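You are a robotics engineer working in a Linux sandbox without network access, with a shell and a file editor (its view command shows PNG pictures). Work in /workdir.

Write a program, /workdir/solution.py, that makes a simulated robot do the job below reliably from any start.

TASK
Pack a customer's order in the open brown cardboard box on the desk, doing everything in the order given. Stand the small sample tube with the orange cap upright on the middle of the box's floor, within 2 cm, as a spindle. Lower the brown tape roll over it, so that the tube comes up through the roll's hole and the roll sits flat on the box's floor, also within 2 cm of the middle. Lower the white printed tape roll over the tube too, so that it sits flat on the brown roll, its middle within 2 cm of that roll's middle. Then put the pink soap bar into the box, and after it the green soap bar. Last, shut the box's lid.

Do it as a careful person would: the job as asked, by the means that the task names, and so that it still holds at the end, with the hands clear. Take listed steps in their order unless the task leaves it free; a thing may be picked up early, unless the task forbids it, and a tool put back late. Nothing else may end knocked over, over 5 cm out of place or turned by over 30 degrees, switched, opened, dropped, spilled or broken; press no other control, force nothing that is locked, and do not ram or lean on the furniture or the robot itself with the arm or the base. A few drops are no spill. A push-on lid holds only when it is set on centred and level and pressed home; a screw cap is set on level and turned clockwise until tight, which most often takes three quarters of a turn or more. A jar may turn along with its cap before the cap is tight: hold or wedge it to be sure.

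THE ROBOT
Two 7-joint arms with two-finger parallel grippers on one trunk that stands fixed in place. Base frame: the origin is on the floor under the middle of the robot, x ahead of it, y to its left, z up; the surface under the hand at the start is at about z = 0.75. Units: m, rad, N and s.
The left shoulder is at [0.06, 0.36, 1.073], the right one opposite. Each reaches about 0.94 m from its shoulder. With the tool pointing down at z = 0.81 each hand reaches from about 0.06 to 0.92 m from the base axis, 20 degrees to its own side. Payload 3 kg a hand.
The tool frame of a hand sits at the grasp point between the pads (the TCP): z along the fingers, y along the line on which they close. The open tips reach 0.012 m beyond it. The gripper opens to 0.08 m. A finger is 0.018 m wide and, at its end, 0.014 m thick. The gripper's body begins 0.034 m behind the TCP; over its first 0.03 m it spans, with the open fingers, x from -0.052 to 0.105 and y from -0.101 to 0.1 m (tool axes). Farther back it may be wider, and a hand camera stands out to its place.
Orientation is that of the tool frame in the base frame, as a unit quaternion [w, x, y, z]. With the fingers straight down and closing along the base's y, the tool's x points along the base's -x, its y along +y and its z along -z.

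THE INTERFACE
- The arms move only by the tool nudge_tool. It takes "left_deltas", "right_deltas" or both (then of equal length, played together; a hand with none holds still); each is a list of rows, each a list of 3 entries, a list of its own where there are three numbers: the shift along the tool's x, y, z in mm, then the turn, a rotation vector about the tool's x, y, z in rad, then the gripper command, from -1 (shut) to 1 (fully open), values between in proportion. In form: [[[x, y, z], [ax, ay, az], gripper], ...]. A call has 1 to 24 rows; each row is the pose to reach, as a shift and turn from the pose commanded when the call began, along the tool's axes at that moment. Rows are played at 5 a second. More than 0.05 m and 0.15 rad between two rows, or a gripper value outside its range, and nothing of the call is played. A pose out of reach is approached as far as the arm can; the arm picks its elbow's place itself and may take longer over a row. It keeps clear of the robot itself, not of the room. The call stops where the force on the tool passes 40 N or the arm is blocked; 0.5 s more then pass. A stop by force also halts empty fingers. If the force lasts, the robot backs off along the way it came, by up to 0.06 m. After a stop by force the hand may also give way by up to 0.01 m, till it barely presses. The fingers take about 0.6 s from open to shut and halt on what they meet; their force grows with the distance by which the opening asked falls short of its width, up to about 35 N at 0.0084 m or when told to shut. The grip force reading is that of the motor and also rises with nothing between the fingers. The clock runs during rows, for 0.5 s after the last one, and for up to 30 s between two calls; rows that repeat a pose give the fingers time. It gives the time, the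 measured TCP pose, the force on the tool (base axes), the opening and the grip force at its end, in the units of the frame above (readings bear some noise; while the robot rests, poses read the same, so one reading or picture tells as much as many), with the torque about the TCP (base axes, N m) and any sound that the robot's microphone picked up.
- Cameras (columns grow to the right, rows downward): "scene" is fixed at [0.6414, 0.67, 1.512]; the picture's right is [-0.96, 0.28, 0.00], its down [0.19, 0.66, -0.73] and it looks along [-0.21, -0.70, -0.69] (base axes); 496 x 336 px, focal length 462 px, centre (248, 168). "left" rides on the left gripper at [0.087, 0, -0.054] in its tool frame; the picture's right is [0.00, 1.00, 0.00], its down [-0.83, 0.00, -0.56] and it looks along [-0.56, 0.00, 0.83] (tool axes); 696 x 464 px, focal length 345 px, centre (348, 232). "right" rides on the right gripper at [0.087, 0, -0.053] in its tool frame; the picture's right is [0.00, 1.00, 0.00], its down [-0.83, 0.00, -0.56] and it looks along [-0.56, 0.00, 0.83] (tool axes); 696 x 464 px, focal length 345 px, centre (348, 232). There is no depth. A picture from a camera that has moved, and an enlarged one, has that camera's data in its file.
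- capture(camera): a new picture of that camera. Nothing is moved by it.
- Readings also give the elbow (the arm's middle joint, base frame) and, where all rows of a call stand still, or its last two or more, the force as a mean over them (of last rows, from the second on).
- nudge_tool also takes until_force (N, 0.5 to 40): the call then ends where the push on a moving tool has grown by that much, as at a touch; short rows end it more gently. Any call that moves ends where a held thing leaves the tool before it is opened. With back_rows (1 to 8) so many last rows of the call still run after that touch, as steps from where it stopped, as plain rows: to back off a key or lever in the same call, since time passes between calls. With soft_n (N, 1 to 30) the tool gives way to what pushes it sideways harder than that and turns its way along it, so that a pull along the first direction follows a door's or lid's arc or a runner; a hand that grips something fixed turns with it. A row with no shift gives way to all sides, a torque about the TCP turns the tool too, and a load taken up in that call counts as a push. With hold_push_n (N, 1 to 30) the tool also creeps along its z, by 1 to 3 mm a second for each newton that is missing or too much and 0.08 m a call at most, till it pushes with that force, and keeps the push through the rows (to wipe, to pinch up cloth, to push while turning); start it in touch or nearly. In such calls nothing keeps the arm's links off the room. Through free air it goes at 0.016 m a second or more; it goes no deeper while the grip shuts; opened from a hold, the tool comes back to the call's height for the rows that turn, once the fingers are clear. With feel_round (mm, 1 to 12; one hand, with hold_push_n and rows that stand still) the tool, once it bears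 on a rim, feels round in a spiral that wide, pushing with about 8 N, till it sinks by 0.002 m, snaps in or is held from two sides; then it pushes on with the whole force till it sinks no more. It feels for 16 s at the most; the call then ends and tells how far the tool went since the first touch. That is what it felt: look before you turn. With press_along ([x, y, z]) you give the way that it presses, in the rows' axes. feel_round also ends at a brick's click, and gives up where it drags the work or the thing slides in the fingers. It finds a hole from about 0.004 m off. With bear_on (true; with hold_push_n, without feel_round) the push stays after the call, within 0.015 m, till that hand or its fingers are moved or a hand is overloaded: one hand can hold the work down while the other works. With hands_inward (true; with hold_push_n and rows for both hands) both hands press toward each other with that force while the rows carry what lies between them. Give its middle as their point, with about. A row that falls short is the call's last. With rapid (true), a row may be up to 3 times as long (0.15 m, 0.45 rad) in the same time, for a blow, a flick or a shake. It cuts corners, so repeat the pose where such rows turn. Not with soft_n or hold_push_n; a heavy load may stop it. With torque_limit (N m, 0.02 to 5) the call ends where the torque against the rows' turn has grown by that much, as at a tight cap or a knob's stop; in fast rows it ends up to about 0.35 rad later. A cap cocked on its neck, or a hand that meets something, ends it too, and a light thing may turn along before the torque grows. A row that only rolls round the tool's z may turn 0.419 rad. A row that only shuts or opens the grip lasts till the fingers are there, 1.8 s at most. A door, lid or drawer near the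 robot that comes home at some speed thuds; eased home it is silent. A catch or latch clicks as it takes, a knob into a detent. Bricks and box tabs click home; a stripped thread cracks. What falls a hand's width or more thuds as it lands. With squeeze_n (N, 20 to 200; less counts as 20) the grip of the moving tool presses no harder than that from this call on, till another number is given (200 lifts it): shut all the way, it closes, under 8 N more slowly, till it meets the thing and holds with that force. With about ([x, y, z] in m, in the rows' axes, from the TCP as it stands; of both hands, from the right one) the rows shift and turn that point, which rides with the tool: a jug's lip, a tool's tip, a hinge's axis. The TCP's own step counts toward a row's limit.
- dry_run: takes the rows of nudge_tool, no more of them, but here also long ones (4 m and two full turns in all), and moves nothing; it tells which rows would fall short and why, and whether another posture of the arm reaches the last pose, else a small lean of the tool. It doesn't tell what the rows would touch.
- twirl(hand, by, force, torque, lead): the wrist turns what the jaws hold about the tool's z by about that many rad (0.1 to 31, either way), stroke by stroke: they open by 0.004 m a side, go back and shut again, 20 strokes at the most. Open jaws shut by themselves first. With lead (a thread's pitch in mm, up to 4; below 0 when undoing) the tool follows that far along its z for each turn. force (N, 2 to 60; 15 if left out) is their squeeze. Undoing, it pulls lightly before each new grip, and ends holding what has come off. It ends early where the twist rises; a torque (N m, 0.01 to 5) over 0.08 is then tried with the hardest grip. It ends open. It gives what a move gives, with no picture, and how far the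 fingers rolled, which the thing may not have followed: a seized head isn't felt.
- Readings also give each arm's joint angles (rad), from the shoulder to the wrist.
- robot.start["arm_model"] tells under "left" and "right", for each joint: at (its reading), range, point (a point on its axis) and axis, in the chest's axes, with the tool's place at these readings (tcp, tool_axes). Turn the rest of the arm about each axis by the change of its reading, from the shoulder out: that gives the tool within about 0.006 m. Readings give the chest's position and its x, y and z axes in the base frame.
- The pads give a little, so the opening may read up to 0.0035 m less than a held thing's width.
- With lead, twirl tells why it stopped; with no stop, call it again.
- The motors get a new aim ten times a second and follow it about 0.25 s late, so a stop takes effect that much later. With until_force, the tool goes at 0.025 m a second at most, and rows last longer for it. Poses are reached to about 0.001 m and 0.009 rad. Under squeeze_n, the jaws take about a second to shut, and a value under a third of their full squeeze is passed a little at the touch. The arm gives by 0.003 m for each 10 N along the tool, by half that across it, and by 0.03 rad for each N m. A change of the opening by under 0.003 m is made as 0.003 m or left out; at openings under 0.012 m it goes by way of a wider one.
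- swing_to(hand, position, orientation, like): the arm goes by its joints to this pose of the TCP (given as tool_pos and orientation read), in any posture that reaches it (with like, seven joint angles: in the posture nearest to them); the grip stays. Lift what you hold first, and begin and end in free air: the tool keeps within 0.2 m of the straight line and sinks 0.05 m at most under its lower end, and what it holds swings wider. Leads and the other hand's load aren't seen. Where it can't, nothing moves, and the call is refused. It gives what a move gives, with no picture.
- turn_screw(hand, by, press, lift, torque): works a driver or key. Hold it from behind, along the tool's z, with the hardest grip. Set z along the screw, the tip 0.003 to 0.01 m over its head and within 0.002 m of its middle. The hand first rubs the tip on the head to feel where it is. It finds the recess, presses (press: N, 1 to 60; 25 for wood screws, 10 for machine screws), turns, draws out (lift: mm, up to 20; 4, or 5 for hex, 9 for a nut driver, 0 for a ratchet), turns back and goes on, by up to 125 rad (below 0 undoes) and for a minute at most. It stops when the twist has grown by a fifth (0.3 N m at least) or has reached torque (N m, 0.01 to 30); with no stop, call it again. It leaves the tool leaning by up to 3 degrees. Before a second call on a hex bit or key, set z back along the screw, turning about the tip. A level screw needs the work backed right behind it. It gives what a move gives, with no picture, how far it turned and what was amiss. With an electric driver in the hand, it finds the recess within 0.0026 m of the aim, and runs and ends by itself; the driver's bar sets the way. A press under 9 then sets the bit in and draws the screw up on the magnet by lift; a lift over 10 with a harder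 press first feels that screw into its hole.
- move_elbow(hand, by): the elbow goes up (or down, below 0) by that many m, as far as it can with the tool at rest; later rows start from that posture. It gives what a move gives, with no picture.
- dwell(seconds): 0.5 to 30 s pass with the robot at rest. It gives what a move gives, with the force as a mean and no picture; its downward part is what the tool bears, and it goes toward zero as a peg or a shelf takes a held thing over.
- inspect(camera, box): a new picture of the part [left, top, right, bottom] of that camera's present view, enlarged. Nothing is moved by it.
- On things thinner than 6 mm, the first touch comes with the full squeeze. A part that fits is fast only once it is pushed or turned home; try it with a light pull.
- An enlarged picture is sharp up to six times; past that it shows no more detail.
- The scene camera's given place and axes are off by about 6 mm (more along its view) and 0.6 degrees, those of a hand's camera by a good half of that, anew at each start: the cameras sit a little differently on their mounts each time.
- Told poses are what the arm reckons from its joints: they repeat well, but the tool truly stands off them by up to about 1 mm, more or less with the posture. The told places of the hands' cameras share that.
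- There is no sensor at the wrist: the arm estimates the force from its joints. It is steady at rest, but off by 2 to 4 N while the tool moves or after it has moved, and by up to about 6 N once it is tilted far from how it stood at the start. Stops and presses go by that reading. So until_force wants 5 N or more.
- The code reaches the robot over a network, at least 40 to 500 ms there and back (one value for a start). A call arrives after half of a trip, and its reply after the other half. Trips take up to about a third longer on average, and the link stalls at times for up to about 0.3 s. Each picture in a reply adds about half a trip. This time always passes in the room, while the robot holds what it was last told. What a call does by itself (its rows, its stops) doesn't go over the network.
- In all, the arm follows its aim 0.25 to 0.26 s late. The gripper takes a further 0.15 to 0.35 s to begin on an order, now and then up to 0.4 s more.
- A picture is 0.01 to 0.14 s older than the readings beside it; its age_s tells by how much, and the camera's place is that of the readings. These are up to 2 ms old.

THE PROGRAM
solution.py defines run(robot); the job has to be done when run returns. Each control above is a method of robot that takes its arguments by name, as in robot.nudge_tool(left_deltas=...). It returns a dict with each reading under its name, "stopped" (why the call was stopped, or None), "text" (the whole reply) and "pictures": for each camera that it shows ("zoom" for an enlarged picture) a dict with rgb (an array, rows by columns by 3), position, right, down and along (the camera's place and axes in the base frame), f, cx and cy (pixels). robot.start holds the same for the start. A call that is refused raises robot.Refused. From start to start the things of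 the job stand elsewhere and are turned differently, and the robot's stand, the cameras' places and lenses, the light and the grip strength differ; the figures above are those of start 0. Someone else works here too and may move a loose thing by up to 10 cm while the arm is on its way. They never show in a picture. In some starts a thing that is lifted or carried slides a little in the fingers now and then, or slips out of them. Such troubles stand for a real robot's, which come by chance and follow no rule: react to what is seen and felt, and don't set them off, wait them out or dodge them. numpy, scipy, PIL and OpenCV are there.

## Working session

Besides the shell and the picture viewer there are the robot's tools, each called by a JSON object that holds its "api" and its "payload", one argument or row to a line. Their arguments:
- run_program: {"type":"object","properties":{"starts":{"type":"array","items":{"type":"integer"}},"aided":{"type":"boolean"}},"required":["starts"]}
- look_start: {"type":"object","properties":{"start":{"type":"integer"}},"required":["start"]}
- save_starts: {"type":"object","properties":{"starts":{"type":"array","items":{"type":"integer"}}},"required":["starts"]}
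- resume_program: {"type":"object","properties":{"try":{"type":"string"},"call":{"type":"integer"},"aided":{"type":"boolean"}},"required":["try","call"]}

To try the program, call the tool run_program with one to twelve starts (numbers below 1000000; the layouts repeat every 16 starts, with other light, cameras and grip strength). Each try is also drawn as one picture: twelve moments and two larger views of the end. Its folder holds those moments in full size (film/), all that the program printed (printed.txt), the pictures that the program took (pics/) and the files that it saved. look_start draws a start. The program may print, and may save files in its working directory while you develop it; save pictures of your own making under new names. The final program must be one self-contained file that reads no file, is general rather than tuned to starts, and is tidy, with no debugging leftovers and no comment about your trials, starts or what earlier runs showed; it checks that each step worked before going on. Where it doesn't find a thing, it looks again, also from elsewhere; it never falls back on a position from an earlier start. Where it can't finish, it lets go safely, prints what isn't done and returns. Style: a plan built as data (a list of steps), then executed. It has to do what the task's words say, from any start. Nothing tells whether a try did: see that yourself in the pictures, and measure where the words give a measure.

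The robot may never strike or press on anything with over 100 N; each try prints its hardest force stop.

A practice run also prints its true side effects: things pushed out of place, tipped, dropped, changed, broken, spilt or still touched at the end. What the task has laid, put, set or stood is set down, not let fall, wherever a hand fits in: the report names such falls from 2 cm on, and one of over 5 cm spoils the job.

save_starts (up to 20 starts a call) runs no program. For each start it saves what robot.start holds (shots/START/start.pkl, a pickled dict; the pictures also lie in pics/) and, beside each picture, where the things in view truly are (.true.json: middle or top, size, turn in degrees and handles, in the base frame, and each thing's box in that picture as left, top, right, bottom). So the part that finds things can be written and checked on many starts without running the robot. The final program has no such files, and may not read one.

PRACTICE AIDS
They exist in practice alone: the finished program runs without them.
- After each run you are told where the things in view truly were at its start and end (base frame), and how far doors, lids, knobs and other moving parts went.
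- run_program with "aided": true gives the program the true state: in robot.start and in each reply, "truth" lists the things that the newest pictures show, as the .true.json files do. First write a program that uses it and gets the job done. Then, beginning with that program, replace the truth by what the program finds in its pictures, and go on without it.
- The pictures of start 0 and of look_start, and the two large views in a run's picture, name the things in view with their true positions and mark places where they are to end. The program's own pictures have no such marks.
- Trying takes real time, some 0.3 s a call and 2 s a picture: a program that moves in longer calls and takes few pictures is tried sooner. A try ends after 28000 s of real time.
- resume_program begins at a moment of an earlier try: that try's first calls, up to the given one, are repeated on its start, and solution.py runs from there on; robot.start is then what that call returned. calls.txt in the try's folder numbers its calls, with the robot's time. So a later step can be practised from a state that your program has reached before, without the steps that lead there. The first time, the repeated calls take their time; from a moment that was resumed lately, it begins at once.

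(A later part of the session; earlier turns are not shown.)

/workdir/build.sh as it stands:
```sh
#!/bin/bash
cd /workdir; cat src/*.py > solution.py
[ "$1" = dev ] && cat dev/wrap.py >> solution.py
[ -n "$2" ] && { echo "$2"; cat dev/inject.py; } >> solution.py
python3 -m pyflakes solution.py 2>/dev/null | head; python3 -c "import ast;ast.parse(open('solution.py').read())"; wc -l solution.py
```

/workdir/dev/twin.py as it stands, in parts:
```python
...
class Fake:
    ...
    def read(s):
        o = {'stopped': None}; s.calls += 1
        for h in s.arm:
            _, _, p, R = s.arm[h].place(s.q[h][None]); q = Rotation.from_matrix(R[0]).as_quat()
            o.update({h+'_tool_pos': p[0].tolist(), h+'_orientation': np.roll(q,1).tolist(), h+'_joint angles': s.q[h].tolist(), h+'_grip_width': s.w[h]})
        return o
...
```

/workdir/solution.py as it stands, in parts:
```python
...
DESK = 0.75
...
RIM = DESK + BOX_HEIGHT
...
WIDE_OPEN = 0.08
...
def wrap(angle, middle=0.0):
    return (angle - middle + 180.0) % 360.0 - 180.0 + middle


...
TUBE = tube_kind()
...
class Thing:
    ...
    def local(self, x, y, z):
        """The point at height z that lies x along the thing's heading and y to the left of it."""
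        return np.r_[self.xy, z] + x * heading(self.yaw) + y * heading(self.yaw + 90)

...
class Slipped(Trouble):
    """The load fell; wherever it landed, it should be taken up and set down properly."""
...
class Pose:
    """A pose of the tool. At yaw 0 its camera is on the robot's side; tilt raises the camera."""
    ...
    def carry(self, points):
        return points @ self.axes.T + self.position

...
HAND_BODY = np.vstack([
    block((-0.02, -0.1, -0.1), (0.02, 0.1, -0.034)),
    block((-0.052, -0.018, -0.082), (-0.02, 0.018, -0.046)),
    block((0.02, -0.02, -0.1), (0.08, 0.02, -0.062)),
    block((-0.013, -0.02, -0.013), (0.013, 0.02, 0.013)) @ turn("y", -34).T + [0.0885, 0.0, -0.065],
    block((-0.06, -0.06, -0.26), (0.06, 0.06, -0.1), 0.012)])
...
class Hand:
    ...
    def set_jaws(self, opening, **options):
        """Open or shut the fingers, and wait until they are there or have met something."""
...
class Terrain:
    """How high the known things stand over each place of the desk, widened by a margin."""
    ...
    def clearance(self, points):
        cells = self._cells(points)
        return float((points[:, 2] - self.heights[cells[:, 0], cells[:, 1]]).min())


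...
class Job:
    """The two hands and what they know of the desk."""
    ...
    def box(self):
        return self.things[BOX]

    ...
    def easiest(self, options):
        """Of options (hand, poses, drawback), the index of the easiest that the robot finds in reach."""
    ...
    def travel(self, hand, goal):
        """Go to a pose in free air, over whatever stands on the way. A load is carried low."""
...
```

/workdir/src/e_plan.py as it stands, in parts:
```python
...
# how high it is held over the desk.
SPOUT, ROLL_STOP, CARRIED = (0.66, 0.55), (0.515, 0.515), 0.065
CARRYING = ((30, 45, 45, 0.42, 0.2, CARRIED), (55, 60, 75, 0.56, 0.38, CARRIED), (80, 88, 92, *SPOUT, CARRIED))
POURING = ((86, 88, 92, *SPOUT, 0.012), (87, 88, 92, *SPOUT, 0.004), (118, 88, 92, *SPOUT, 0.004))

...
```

```bash
cd /workdir && cat dev/wrap.py dev/inject.py dev/pour4.py dev/pour5.py dev/inpic.py dev/pv.py; ls runs | tail -5
```

```text
# ================================================================ development logging
import pickle as _pk, time as _time
_LOG = {"n": 0, "truth": None, "t": 0.0}
_NAMES = {"tube": "emulsion sample tube", "brown tape roll": "brown tape roll", "white tape roll": "printed tape roll", "box": "toner box"}
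def _truth(kind, xy):
    T = [t for t in _LOG["truth"] or [] if "centre" in t and (t["name"] == _NAMES.get(kind.name) or ("soap" in kind.name and "soap" in t["name"]))]
    return min(T, key=lambda t: apart(t["centre"], xy), default=None)
class _Spy:
    def __init__(self, robot): self._r = robot; self.start = robot.start; self.Refused = robot.Refused
    def __getattr__(self, name):
        def call(**kw):
            o = getattr(self._r, name)(**kw)
            _LOG["t"] = o.get("t", _LOG["t"])
            if name == "capture": _LOG["truth"] = o.get("truth"); _LOG["pic"] = o["pictures"][kw["camera"]]
            if name == "dry_run" and "every row is in reach" not in o["text"]: print("    dry:", o["text"][:300].replace("\n", " "))
            if "left_elbow" in o: _LOG.setdefault("arm", []).append({k: o[k] for k in o if k == "t" or k.endswith(("elbow", "joint angles", "tool_pos", "orientation"))})
            if name in ("swing_to", "move_elbow"): print(f"    [{o['t']:.0f}] {name}", o[kw["hand"] + "_joint angles"], o[kw["hand"] + "_elbow"], o["stopped"])
            if name == "nudge_tool":
                h = "left" if "left_deltas" in kw else "right"
                heard = [l for l in o["text"].split("\n") if "heard" in l]
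                if o["stopped"] or heard or len(kw[h + "_deltas"]) == 1:
                    print(f"    [{o['t']:.0f}] {h[0]} {np.round(o[h+'_tool_pos'], 4)} w={o[h+'_grip_width']} F={o[h+'_force']} {(o['stopped'] or '')[:45]} {heard or ''}")
            return o
        return call
_look = Hand.look
def _look2(self):
    had = self.camera_offset is not None
    v = _look(self); _LOG["n"] += 1; v.n = _LOG["n"]
    if not had: print("    calibrated", self.name, None if self.camera_offset is None else np.round(self.camera_offset*1000, 1))
    _pk.dump({"pic": v.told, "offset": self.camera_offset, "hidden": [self.pose.carry(p) for p in self.parts()], "truth": _LOG["truth"], "pose": (self.name, self.position, self.pose.yaw, self.pose.tilt, self.width)}, open(f"v{v.n:03d}.pkl", "wb"))
    return v
Hand.look = _look2
_search = search
def search(view, kind, middle, reach, level=DESK, rests=None, by_colour=True):
    f = _search(view, kind, middle, reach, level, rests, by_colour)
    if f is None: return f
    t = _truth(kind, f.xy); e = ""
    if f.score < 0.36 and kind is not BOX and reach in (0.42, 0.11) and t and apart(t["centre"], f.xy) < 0.01: return f
    if f.score < 0.33 and reach in (0.42, 0.11) and kind is not BOX: return f
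    if t: e = f"err {np.round((f.xy - t['centre'][:2])*1000, 1)} z {t['foot_top_z']} tilt {t['tilt']}"
    print(f"    v{view.n} {kind.name[:5]} {f.rest[:3]} r={reach:.3f} s={f.score:.2f} {np.round(f.xy, 3)} yaw {f.yaw:.0f} {e}")
    return f
_choose = Job.choose
def _choose2(self, kind, spot):
    t0 = _time.process_time(); w = _choose(self, kind, spot); thing = w.thing
    print(f"  [{_LOG['t']:.0f}] way {thing.kind.name[:5]} {w.hand.name} grip {np.round(w.grip.position, 3)} {wrap(w.grip.yaw):.0f}/{w.grip.tilt:.0f} -> {np.round(w.goal.position, 3)} {wrap(w.goal.yaw):.0f}/{w.goal.tilt:.0f} cpu {_time.process_time()-t0:.1f}")
    return w
Job.choose = _choose2
_run = run
def run(robot):
    import io, contextlib
    buf = io.StringIO()
    try:
        with contextlib.redirect_stdout(buf): _run(_Spy(robot))
    finally:
        open("log.txt", "w").write(buf.getvalue()); _pk.dump(_LOG.get("arm"), open("arm.pkl", "wb"))
        print("\n".join(l for l in buf.getvalue().split("\n") if l and l[0] != " " and not l.startswith("Done")))
        print(f"END done={buf.getvalue().count('Done:')} t={_LOG['t']:.0f} cpu={_time.process_time():.0f}")

# ================================================================ development: drop things on purpose
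_rng = None; _left = list(_DROP)
_getattr = _Spy.__getattr__
_init = Job.__init__
def _init2(self, robot): _init(self, robot); _LOG["job"] = self
Job.__init__ = _init2
def _getattr2(self, name):
    call = _getattr(self, name)
    def call2(**kw):
        global _rng
        if _rng is None: _rng = np.random.default_rng(int(self.start["pictures"]["scene"]["rgb"].sum()))
        if name == "nudge_tool" and "until_force" not in kw:
            h = "left" if "left_deltas" in kw else "right"; hand = [x for x in _LOG["job"].hands if x.name == h][0]; rows = kw[h + "_deltas"]
            if hand.way and hand.way.thing.kind.name in _left and len(rows) > 5 and (hand.way.result.level > DESK or _rng.random() < 0.4):
                _left.remove(hand.way.thing.kind.name)
                i = min(len(rows) - 1, int(_rng.uniform(*_SHARE) * len(rows))); g = 2 * hand.way.jaws.approach / WIDE_OPEN - 1
                rows = rows + [rows[-1]] * 3
                kw[h + "_deltas"] = (rows[:i] + [[r[0], r[1], g] for r in rows[i:i + 4]])[:24]
                print(f"Dropping the {hand.way.thing.kind.name} at row {i} of {len(rows) - 3}")
        return call(**kw)
    return call2
_Spy.__getattr__ = _getattr2
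PLAN = PLAN[:_STEPS]
import sys; A=sys.argv[1:]; sys.argv=sys.argv[:1]
exec(open('/workdir/dev/pour0.py').read())
for n in map(int,A):
    job=setup(n); box=job.box; hand=job.hands[1]; print(n,job.things[WHITE_ROLL].xy,end=' ')
    w=job.best_way(job.things[WHITE_ROLL],np.array(ROLL_STOP)); print(w and (w.hand.name,w.grip.yaw),end=' ')
    job.things[WHITE_ROLL]=replace(job.things[WHITE_ROLL],xy=np.array(ROLL_STOP))
    grip = Pose(box.local(BOX_HALF[0] - CARD / 2, -0.075, RIM - 0.006), box.yaw - 90, 22.0)
    low, high = ((0, 45, 0, *box.local(*BOX_HALF, RIM)[:2], height) for height in (0.0, CARRIED))
    there = box_route(job, grip, [low, high, *CARRYING, *POURING]); route=there+box_route(job, grip, [POURING[-1], (*POURING[-1][:5], CARRIED), *CARRYING[::-1], high])
    job.travel(hand,hand.home); job.travel(hand,grip.raised(HOVER)); hand.raise_elbow(); hand.move([grip]); q=hand.joints[None]; O=Obstacles(job.others(box))
    shell=(np.vstack([block(np.r_[-BOX_HALF, 0.0], np.r_[BOX_HALF, BOX_HEIGHT], 0.02) @ box.axes.T + box.position,*box.solids()])-grip.position)@grip.axes; W=[]
    for a,f in zip([grip]+route,route):
        q0=q; q,miss,nim,links=hand.arm.follow(q,f.position[None],f.axes[None]); S=shell@f.axes.T+f.position
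        W.append((-np.linalg.norm(f.position-a.position),-Rotation.from_matrix(a.axes.T@f.axes).magnitude(),-abs(q-q0).max(),nim[0],np.minimum(q-hand.arm.limits[:,0],hand.arm.limits[:,1]-q).min(),np.linalg.norm(links[:,0][:,None]-S,axis=-1).min()-LINK_RADIUS,links[...,2].min()-LINK_RADIUS-DESK,np.linalg.norm(S[:,:2]-[0.06,0.36],axis=1).min()-0.09,S[:,0].min(),O.tree.query(S)[0].min() if len(W)>8 else 1))
    print(len(there),len(route),np.round(np.min(W,0),3).tolist(),np.argmin(W,0))

# ================================================================ development: lay the tube in the box, tip it out
_N = {"tube": "emulsion sample tube", "brown tape roll": "brown tape roll", "white tape roll": "printed tape roll", "box": "toner box"}
def run(robot):
    job = Job(robot); rng = np.random.default_rng(int(robot.start["pictures"]["scene"]["rgb"].sum()))
    def update(truth):
        T = [t for t in truth if "centre" in t]; soaps = [t for t in T if "soap" in t["name"]]
        for k in (BOX, *GOODS):
            t = next((t for t in T if t["name"] == _N.get(k.name)), None) if k not in SOAPS else (soaps.pop() if soaps else None)
            if t:
                th = Thing(k, next(iter(k.rests)), np.array(t["centre"][:2]), t["yaw"] - (90 if k is BOX else 0), DESK, 0.9)
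                if k is TUBE and 45 < t["tilt"] < 135:
                    th = replace(th, rest="lying", level=t["centre"][2] - 0.013)
                job.things[k] = th
        return {t["name"]: t for t in T}
    update(robot.start["truth"]); job.spots = {k: job.things[k].xy for k in GOODS if k in job.things}
    def state(cam="scene"): return update(robot.capture(camera=cam)["truth"]).get(_N["tube"])
    Job.look_into_box = lambda self: None
    play = Hand.play
    def play2(self, route, feel=None):
        if len(route) < 80 or np.linalg.norm(route[-1].position - route[-2].position) > 1e-9 or not _WATCH: return play(self, route, feel)
        i = 0; lever = (job.box.position - self.position) @ self.axes; rel = self.axes.T @ job.box.axes; out = []
        for j in _WATCH + [len(route)]:
            play(self, route[i:j]); i = j
            T = {t["name"]: t for t in robot.capture(camera="scene")["truth"] if "centre" in t}; t = T.get(_N["tube"])
            out.append(f"{j}:" + (str(np.round((np.array(t["centre"]) - self.position - self.axes @ lever) @ (self.axes @ rel) * 1000).astype(int).tolist()).replace(" ", "") if t else "-"))
        print("   ", *out)
    Hand.play = play2
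    for trial in range(_TRIALS):
        try:
            job.travel(job.hands[0], job.hands[0].home); t = state(); thing = job.things[TUBE]
            if not job.in_box(thing.xy):
                if thing.rest != "upright":
                    thing = job.notice(job.look_at((*thing.xy, DESK), 0.28, hands=job.hands[1:]), TUBE, thing.xy, 0.07, thing.level)
                    if not thing: print("unseen"); continue
                if thing.rest == "upright": way = job.best_way(thing)
                else:
                    hand = job.hands[1]; ways = [Way(hand, outside_jaws(thing, thing.yaw), thing, g, thing, g) for g in (Pose(np.r_[thing.middle, thing.level + 0.018], thing.yaw + a, b) for a in (0, 180) for b in (0, -15, 20))]
                    way = ways[job.easiest([(hand, [w.grip.raised(HOVER), w.grip], 0) for w in ways]) or 0]
                hand = way.hand; hand.opening = way.jaws.approach; job.travel(hand, way.grip.raised(HOVER)); job.things.pop(TUBE); job.pick_up(way); box = job.box
                tilt = way.grip.tilt if way.thing.rest == "lying" else 75.0
                want = _WANT(rng); place = box.local(rng.uniform(-0.01, 0.03), rng.uniform(-0.08, 0.08), RIM + (0.05 if abs(tilt) < 30 else 0.09))
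                opts = [(hand, [Pose(place, yaw, tilt)], abs(wrap(2 * (yaw - want))) / 30) for yaw in np.arange(0, 360, 15.0)]
                opts = [o for o in opts if Terrain([box], 0.018, DESK).clearance(o[1][0].carry(HAND_BODY)) > 0.0] or opts
                goal = opts[job.easiest(opts) or 0][1][0]; job.travel(hand, goal)
                hand.way = None; hand.set_jaws(WIDE_OPEN); robot.dwell(seconds=1)
            job.travel(job.hands[1], job.hands[1].home.raised(0.0).shifted([-0.0, -0.35, 0])); t = state("left"); box = job.box
            if t and not job.in_box(np.array(t["centre"][:2])): print("not in box"); continue
            print(f"#{trial} in box:", t and (np.round((np.array(t["centre"][:2]) - box.xy) @ box.axes[:2, :2], 3).tolist(), round(t["yaw"] - box.yaw), t["tilt"]))
            tip_out(job); t = state()
            print("   out:", t and (t["centre"], t["yaw"], t["tilt"]), "box moved", round(apart(box.xy, job.box.xy), 4))
            if not t or t["centre"][2] < 0.74: break
        except Trouble as trouble:
            print("   trouble", trouble); job.recover()
import sys; sys.path.insert(0,'/workdir/dev')
from ev import *
import json
from PIL import Image
def pic(path):
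    d=json.load(open(path+'.json')); d=d.get('camera',d) if isinstance(d.get('camera'),dict) else d
    d['rgb']=np.array(Image.open(path+'.png').convert('RGB')); return d
if __name__=='__main__':
  for run,true in (('033_start114',(0.328,-0.043)),('033_start121',(0.324,-0.057))):
    for f in sorted(glob.glob(f'/workdir/runs/{run}/pics/*_left.png'))[4:30]:
        v=View(pic(f[:-4])); 
        if not v.shows(np.r_[true,FLOOR+0.02][None])[0]: print(f[-12:],'not in view'); continue
        a=search(v,TUBE,true,0.12,DESK); b=search(v,TUBE,true,0.05,FLOOR,['lying'],by_colour=False)
        s=lambda t:'None' if t is None else f'{t.rest[:3]} s={t.score:.2f} off={np.round((t.middle-true)*1000)} yaw {t.yaw%360:.0f}'
        top=np.r_[b.xy,b.top][None]
        print(f[-12:],np.round(v.position,2).tolist(),s(a),'|',s(b),'cap',is_cap(v,top),'w %.2f l %.2f'%(v.sample(v.warmth,top)[0],v.sample(v.light,top)[0]))
# pv.py run out cols scale n...
import sys,pickle,cv2,numpy as np,glob
d=glob.glob(f'/workdir/runs/{sys.argv[1]}')[0]; cols=int(sys.argv[2]); sc=float(sys.argv[3]); ims=[]
for n in sys.argv[4:]:
    p=pickle.load(open(f'{d}/v{int(n):03d}.pkl','rb')); im=np.ascontiguousarray(p['pic']['rgb'][...,::-1]); im=cv2.resize(im,None,fx=sc,fy=sc,interpolation=cv2.INTER_AREA if sc<1 else cv2.INTER_CUBIC)
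    cv2.putText(im,'v'+n,(5,20),0,0.7,(0,0,255),2); ims.append(im)
while len(ims)%cols: ims.append(ims[0]*0)
cv2.imwrite('/tmp/z.png',np.vstack([np.hstack(ims[i:i+cols]) for i in range(0,len(ims),cols)]))
040_start4
040_start9
041_start2
042_start2
042_start6
```

```bash
cd /workdir && python3 - <<'E'
p='src/e_plan.py'; s=open(p).read()
s=s.replace('''SPOUT, ROLL_STOP, CARRIED = (0.66, 0.55), (0.515, 0.515), 0.065
CARRYING = ((30, 45, 45, 0.42, 0.2, CARRIED), (55, 60, 75, 0.56, 0.38, CARRIED), (80, 88, 92, *SPOUT, CARRIED))
POURING = ((86, 88, 92, *SPOUT, 0.012), (87, 88, 92, *SPOUT, 0.004), (118, 88, 92, *SPOUT, 0.004))''','''SPOUT, ROLL_STOP, CARRIED = (0.7, 0.52), (0.552, 0.537), 0.065
CARRYING = ((30, 45, 45, 0.42, 0.2, CARRIED), (55, 60, 68, 0.57, 0.37, CARRIED), (80, 88, 72, *SPOUT, CARRIED))
POURING = ((86, 88, 72, *SPOUT, 0.012), (87, 88, 72, *SPOUT, 0.004), (118, 88, 72, *SPOUT, 0.004))''')
open(p,'w').write(s)
E
./build.sh; cat dev/pour0.py; time python3 dev/pour4.py 0 1 3 4 5 9 15
```

```text
1492 solution.py
import sys; args=sys.argv[1:]; sys.argv=sys.argv[:1]
exec(open('/workdir/dev/twin.py').read())
def setup(n):
    r=Fake(n); st={'truth':layout(n)}; W=r.world={}; r.lid=True
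    for k in (BOX,*GOODS[1:]):
        t=truth(st,k); W[k]=Thing(k,next(iter(k.rests)),np.array(t['centre'][:2]),t['yaw']-(90 if k is BOX else 0),DESK,0.9)
    job=r.job=Job(r); job.spots={k:W[k].xy for k in GOODS[1:]}; job.things=dict(W); Hand.look=lambda s: None
    for h in job.hands: job.travel(h,h.home)
    return job
def of(position,axes):
    yaw,roll,tilt=Rotation.from_matrix(axes@turn('y',180.0)).as_euler('ZXY',degrees=True); return Pose(position,yaw,tilt,roll)
def path(job,terrain,grip,side,spot,dyaw,TH=125,alpha=45):
    box=job.box; C=box.local(BOX_HALF[0],side*BOX_HALF[1],RIM); axis=heading(box.yaw+side*alpha+90)
    shell=np.vstack([block((-.085,-.142,0),(.085,.142,.113),0.03)@box.axes.T+box.position,[lid_point(box,120,r,a) for r in (0.06,0.12,0.19) for a in np.linspace(-.142,.142,8)]])
    pts=np.vstack([shell,grip.carry(HAND_BODY[::5])]); poses=[]; shells=[]; hs=[]
    for s in np.linspace(0,1,19):
        m=min(1,s/0.65); R=turn('z',dyaw*m)@Rotation.from_rotvec(axis*np.radians(TH*s)).as_matrix(); P=C+m*(np.r_[spot,RIM]-C)
        P=P+UP*(0.012-terrain.clearance((pts-C)@R.T+P)); hs.append(P[2]-DESK)
        poses.append(of(R@(grip.position-C)+P,R@grip.axes)); shells.append((shell-C)@R.T+P)
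    return poses,shells,hs
def judge(job,hand,tours,shells):
    marks=np.stack([hand._marks([hand.pose,*t]) for t in tours],1); q=np.tile(hand.joints,(len(tours),1)); n=len(tours)
    W=dict(miss=np.zeros(n),nim=np.ones(n),spare=np.ones(n)*9,room=np.ones(n),boxroom=np.ones(n),j3=np.zeros(n),jump=np.abs(np.diff(marks[2:,:,3],axis=0)).max(0)); O=Obstacles(job.others(job.box))
    for i,(a,b) in enumerate(zip(marks,marks[1:])):
        cnt=int(np.ceil(np.abs((b-a)[W['jump']<60]/[.04,.04,.04,12,8,8]).max()+1e-6))
        for m in np.linspace(a,b,cnt+1)[1:]:
            ax=Rotation.from_euler('ZXY',m[:,[3,5,4]]+[0,0,180],degrees=True).as_matrix(); q,miss,nim,links=hand.arm.follow(q,m[:,:3],ax)
            W['miss']=np.maximum(W['miss'],miss); W['nim']=np.minimum(W['nim'],nim); W['j3']=np.maximum(W['j3'],abs(q[:,2]))
            W['spare']=np.minimum(W['spare'],np.minimum(q-hand.arm.limits[:,0],hand.arm.limits[:,1]-q).min(1)); W['room']=np.minimum(W['room'],O.distances(links).min(0)-LINK_RADIUS)
        if i>=2:
            S=np.array([s[i-2] for s in shells]); W['boxroom']=np.minimum(W['boxroom'],np.linalg.norm(links.transpose(1,0,2)[:,:,None]-S[:,None],axis=-1).min((1,2))-LINK_RADIUS)
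    return W
if args:
  for n in map(int,args):
    job=setup(n); box=job.box; terrain=Terrain(job.others(box),0.015,DESK); tight=Terrain([box],0.004,0); res=[]
    for hand in job.hands:
        tours=[];sh=[];keys=[]
        for side,wall,gy,t0,r0 in product((1,-1),('end','front'),(0,180),(-10,0,20),(-20,0,20)):
            if wall=='end': grip=Pose(box.local(0.0,-side*0.14,RIM-0.004),box.yaw+gy,t0,0)
            else: grip=Pose(box.local(0.083,-side*0.1,RIM-0.004),box.yaw+90+gy,t0,0)
            if r0 or tight.clearance(grip.carry(HAND_BODY))<0.003: continue
            for spot,dyaw in product(((0.33,0.18),(0.33,0.3),(0.36,0.42),(0.5,0.45)),range(-150,151,30)):
                p,s,hs=path(job,terrain,grip,side,spot,dyaw); tours.append([grip.raised(0.08),grip,*p]); sh.append(s); keys.append((hand.name,side,wall,gy,t0,spot,dyaw,round(hs[-4]*1000),round(hs[-1]*1000),round(min(x[:,0].min() for x in s),2)))
        W=judge(job,hand,tours,sh)
        strain=np.max([W['miss']/0.01,(0.06-W['nim'])/0.04,(0.35-W['spare'])/0.3,(0.05-W['room'])/0.045,(W['j3']-0.6)/0.8,(0.05-W['boxroom'])/0.045,W['jump']/60],0)
        res+=[(strain[i],keys[i],{k:round(float(v[i]),3) for k,v in W.items()}) for i in range(len(keys))]
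    res.sort(key=lambda r:r[0]); print('layout',n,box.xy,sum(r[0]<1 for r in res),len(res))
    for r in res[:28]: print('  %.2f'%r[0],*r[1],list(r[2].values()))
0 [0.5 0.2] ('left', 330) 107 159 [-0.038, -0.08, -0.151, 0.055, 0.61, 0.075, 0.266, 0.198, 0.103, 0.045] [143  38 125 124 110  30 106  23   0  11]
1 [0.52 0.23] ('left', 0) 107 159 [-0.038, -0.08, -0.132, 0.064, 0.606, 0.068, 0.265, 0.198, 0.103, 0.051] [143  38 125 124 109  31 106  23   0  11]
3 [0.52 0.3 ] ('left', 0) 107 159 [-0.038, -0.08, -0.129, 0.066, 0.63, 0.065, 0.264, 0.17, 0.133, 0.039] [ 20  38 125 124 110  31 106   0   0 154]
4 [0.53 0.18] ('left', 330) 107 159 [-0.038, -0.08, -0.155, 0.053, 0.6, 0.075, 0.266, 0.201, 0.162, 0.038] [ 20  38 125 124 110  30 106  23   0   9]
5 [0.51 0.33] ('left', 330) 107 159 [-0.038, -0.08, -0.148, 0.058, 0.599, 0.074, 0.266, 0.201, 0.149, 0.061] [ 20  38 125 124 110  30 106  23   0  14]
9 [0.55 0.33] ('left', 0) 107 159 [-0.038, -0.08, -0.137, 0.06, 0.67, 0.068, 0.264, 0.183, 0.124, 0.052] [ 20  38 125 124 111  31 106  23   0  23]
15 [0.53 0.37] ('left', 0) 107 159 [-0.038, -0.08, -0.154, 0.053, 0.611, 0.075, 0.266, 0.198, 0.103, 0.032] [143  38 125 124 111  30 106  23   0 155]
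real	0m7.788s
user	0m7.336s
sys	0m0.328s
```

```bash
cd /workdir && cat > dev/drop.py <<'E'

# ================================================================ development: lay the tube in the box once
_check = Job.check_box_unmoved; _dropped = []
def _check2(job, view):
    hand = next((h for h in job.hands if h.way), None)
    if len(_dropped) < _DROPS and hand and hand.way.thing.kind is TUBE:
        _dropped.append(1); rng = np.random.default_rng(int(job.robot.start["pictures"]["scene"]["rgb"].sum()) + len(_dropped)); box = job.box
        want = _WANT(rng); place = box.local(rng.uniform(-0.01, 0.03), rng.uniform(-0.08, 0.08), RIM + 0.09)
        opts = [(hand, [Pose(place, yaw, 75.0)], abs(wrap(2 * (yaw - want))) / 30) for yaw in np.arange(0, 360, 15.0)]
        opts = [o for o in opts if Terrain([box], 0.018, DESK).clearance(o[1][0].carry(HAND_BODY)) > 0.0] or opts
        goal = opts[job.easiest(opts) or 0][1][0]; job.travel(hand, goal); print(f"Dropping at yaw {goal.yaw}")
        way, hand.way = hand.way, None; hand.set_jaws(WIDE_OPEN); hand.way = way
        raise Slipped("the tube was dropped")
    return _check(job, view)
Job.check_box_unmoved = _check2
PLAN = PLAN[:_STEPS]
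E
./build.sh dev >/dev/null; { echo '_DROPS=1; _STEPS=1; _WANT=lambda r: r.uniform(0,180)'; cat dev/drop.py; } >> solution.py; python3 -m pyflakes solution.py
```

```text
python3.13: No module named pyflakes
```

{"api": "run_program", "payload": {
  "starts": [0,1,3,4],
  "aided": true
}}

```text
start 0: the program ran to its end; ended at 313 s after 134 calls; force stops 0; side effects: test tube was dropped, not set down; emulsion sample tube was let fall 16 cm into its place; picture: runs/043_start0/film.png
truly, at the start (base frame, m): emulsion sample tube middle [0.667, 0.027, 0.788], turned 167.0 degrees; toner box top [0.288, -0.098, 0.754], turned 92.0 degrees; brown tape roll middle [0.513, -0.053, 0.774], turned -69.0 degrees; printed tape roll middle [0.502, 0.195, 0.774], turned 122.0 degrees; unstamped soap bar middle [0.69, 0.119, 0.762], turned 119.0 degrees; toner box middle [0.288, -0.098, 0.806], turned 92.0 degrees; unstamped soap bar middle [0.71, -0.086, 0.762], turned 162.0 degrees; toner box lid middle [0.157, -0.102, 0.94], turned to 120.0 degrees (shut 0.0, open 130.0)
truly, at the end (base frame, m): emulsion sample tube middle [0.292, -0.098, 0.791], turned 74.0 degrees; toner box top [0.29, -0.098, 0.754], turned 92.0 degrees; brown tape roll middle [0.513, -0.053, 0.774], turned -69.0 degrees; printed tape roll middle [0.504, 0.192, 0.774], turned 110.0 degrees; unstamped soap bar middle [0.69, 0.119, 0.762], turned 119.0 degrees; toner box middle [0.29, -0.098, 0.806], turned 92.0 degrees; unstamped soap bar middle [0.71, -0.086, 0.762], turned 162.0 degrees; toner box lid middle [0.159, -0.102, 0.94], turned to 120.2 degrees (shut 0.0, open 130.0)
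truly, parts that move: toner box lid turns from 0 (shut) to 130 (open) degrees: 120 at the start, 120 to 120.2 on the way, 120.2 at the end
Dropping at yaw 30.0
Trouble with 'stand the tube on the middle of the box's floor': the tube was dropped.
END done=1 t=313 cpu=74

start 1: the program ran to its end; ended at 457 s after 219 calls; force stops 0; side effects: none; picture: runs/043_start1/film.png
truly, at the start (base frame, m): emulsion sample tube middle [0.486, 0.077, 0.788], turned -59.0 degrees; toner box top [0.288, -0.098, 0.754], turned 92.0 degrees; brown tape roll middle [0.527, -0.077, 0.774], turned 46.0 degrees; printed tape roll middle [0.523, 0.227, 0.774], turned -76.0 degrees; unstamped soap bar middle [0.675, 0.102, 0.762], turned -151.0 degrees; toner box middle [0.288, -0.098, 0.806], turned 92.0 degrees; unstamped soap bar middle [0.679, -0.086, 0.762], turned -2.0 degrees; toner box lid middle [0.157, -0.102, 0.94], turned to 120.0 degrees (shut 0.0, open 130.0)
truly, at the end (base frame, m): emulsion sample tube middle [0.321, -0.101, 0.791], turned 91.0 degrees; toner box top [0.319, -0.102, 0.754], turned 97.0 degrees; brown tape roll middle [0.527, -0.077, 0.774], turned 46.0 degrees; printed tape roll middle [0.523, 0.227, 0.774], turned -72.0 degrees; unstamped soap bar middle [0.675, 0.102, 0.762], turned -151.0 degrees; toner box middle [0.319, -0.102, 0.806], turned 97.0 degrees; unstamped soap bar middle [0.679, -0.086, 0.762], turned -2.0 degrees; toner box lid middle [0.183, -0.118, 0.936], turned to 124.6 degrees (shut 0.0, open 130.0); large white wrapping sheet middle [0.622, 0.455, 0.75], its own corners [[0.766, 0.07, 0.75], [0.836, 0.806, 0.75], [0.478, 0.841, 0.751], [0.407, 0.104, 0.75]], 100% lying open
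truly, parts that move: toner box lid turns from 0 (shut) to 130 (open) degrees: 120 at the start, 120 to 124.6 on the way, 124.6 at the end
Dropping at yaw 345.0
Trouble with 'stand the tube on the middle of the box's floor': the tube was dropped.
Trouble with 'stand the tube on the middle of the box's floor': no hand can get at the tube.
Trouble with 'stand the tube on the middle of the box's floor': the tube slipped out of the fingers.
END done=1 t=457 cpu=122

start 3: the program ran to its end; ended at 399 s after 157 calls; force stops 0; side effects: test tube was dropped, not set down; emulsion sample tube was let fall 16 cm into its place; picture: runs/043_start3/film.png
truly, at the start (base frame, m): emulsion sample tube middle [0.623, 0.07, 0.788], turned -80.0 degrees; brown tape roll middle [0.508, -0.048, 0.774], turned 173.0 degrees; printed tape roll middle [0.516, 0.296, 0.774], turned -20.0 degrees; unstamped soap bar middle [0.722, 0.086, 0.762], turned 122.0 degrees; toner box middle [0.313, -0.032, 0.806], turned 90.0 degrees; unstamped soap bar middle [0.701, -0.094, 0.762], turned 179.0 degrees; toner box lid middle [0.182, -0.032, 0.94], turned to 120.0 degrees (shut 0.0, open 130.0)
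truly, at the end (base frame, m): emulsion sample tube middle [0.315, -0.032, 0.791], turned 113.0 degrees; brown tape roll middle [0.508, -0.048, 0.774], turned 173.0 degrees; printed tape roll middle [0.517, 0.296, 0.774], turned -20.0 degrees; unstamped soap bar middle [0.722, 0.086, 0.762], turned 122.0 degrees; toner box middle [0.314, -0.031, 0.806], turned 90.0 degrees; unstamped soap bar middle [0.701, -0.094, 0.762], turned 179.0 degrees; toner box lid middle [0.183, -0.031, 0.94], turned to 120.0 degrees (shut 0.0, open 130.0); large white wrapping sheet middle [0.622, 0.455, 0.75], its own corners [[0.766, 0.069, 0.75], [0.837, 0.806, 0.75], [0.478, 0.84, 0.751], [0.407, 0.104, 0.75]], 100% lying open
truly, parts that move: toner box lid turns from 0 (shut) to 130 (open) degrees: 120 at the start, 120 to 120.1 on the way, 120 at the end; top desk pedestal drawer slides from 0 (shut) to 425 (open) mm: 0 at the start, 0 to 0 on the way, 0 at the end
Dropping at yaw 330.0
Trouble with 'stand the tube on the middle of the box's floor': the tube was dropped.
Trouble with 'stand the tube on the middle of the box's floor': the tube slipped out of the fingers.
END done=1 t=399 cpu=97

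start 4: the program ran to its end; ended at 577 s after 239 calls; force stops 0; side effects: test tube was dropped, not set down; emulsion sample tube was let fall 16 cm into its place; picture: runs/043_start4/film.png
truly, at the start (base frame, m): emulsion sample tube middle [0.559, 0.042, 0.788], turned 135.0 degrees; brown tape roll middle [0.535, -0.092, 0.774], turned 72.0 degrees; printed tape roll middle [0.533, 0.176, 0.774], turned -78.0 degrees; unstamped soap bar middle [0.731, 0.146, 0.762], turned 168.0 degrees; toner box middle [0.349, -0.142, 0.806], turned 93.0 degrees; unstamped soap bar middle [0.712, -0.11, 0.762], turned 73.0 degrees; toner box lid middle [0.218, -0.148, 0.94], turned to 120.0 degrees (shut 0.0, open 130.0)
truly, at the end (base frame, m): emulsion sample tube middle [0.351, -0.142, 0.791], turned 138.0 degrees; toner box top [0.35, -0.141, 0.754], turned 93.0 degrees; brown tape roll middle [0.535, -0.092, 0.774], turned 72.0 degrees; printed tape roll middle [0.533, 0.178, 0.774], turned -78.0 degrees; unstamped soap bar middle [0.731, 0.146, 0.762], turned 168.0 degrees; toner box middle [0.35, -0.141, 0.806], turned 93.0 degrees; unstamped soap bar middle [0.712, -0.11, 0.762], turned 73.0 degrees; toner box lid middle [0.218, -0.147, 0.94], turned to 120.1 degrees (shut 0.0, open 130.0); large white wrapping sheet middle [0.622, 0.455, 0.75], its own corners [[0.766, 0.069, 0.75], [0.836, 0.806, 0.75], [0.478, 0.84, 0.751], [0.407, 0.104, 0.75]], 100% lying open
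truly, parts that move: toner box lid turns from 0 (shut) to 130 (open) degrees: 120 at the start, 120 to 120.2 on the way, 120.1 at the end; top desk pedestal drawer slides from 0 (shut) to 425 (open) mm: 0 at the start, 0 to 0 on the way, 0 at the end
Trouble with 'stand the tube on the middle of the box's floor': the tube slipped out of the fingers.
Dropping at yaw 60.0
Trouble with 'stand the tube on the middle of the box's floor': the tube was dropped.
END done=1 t=577 cpu=109
```

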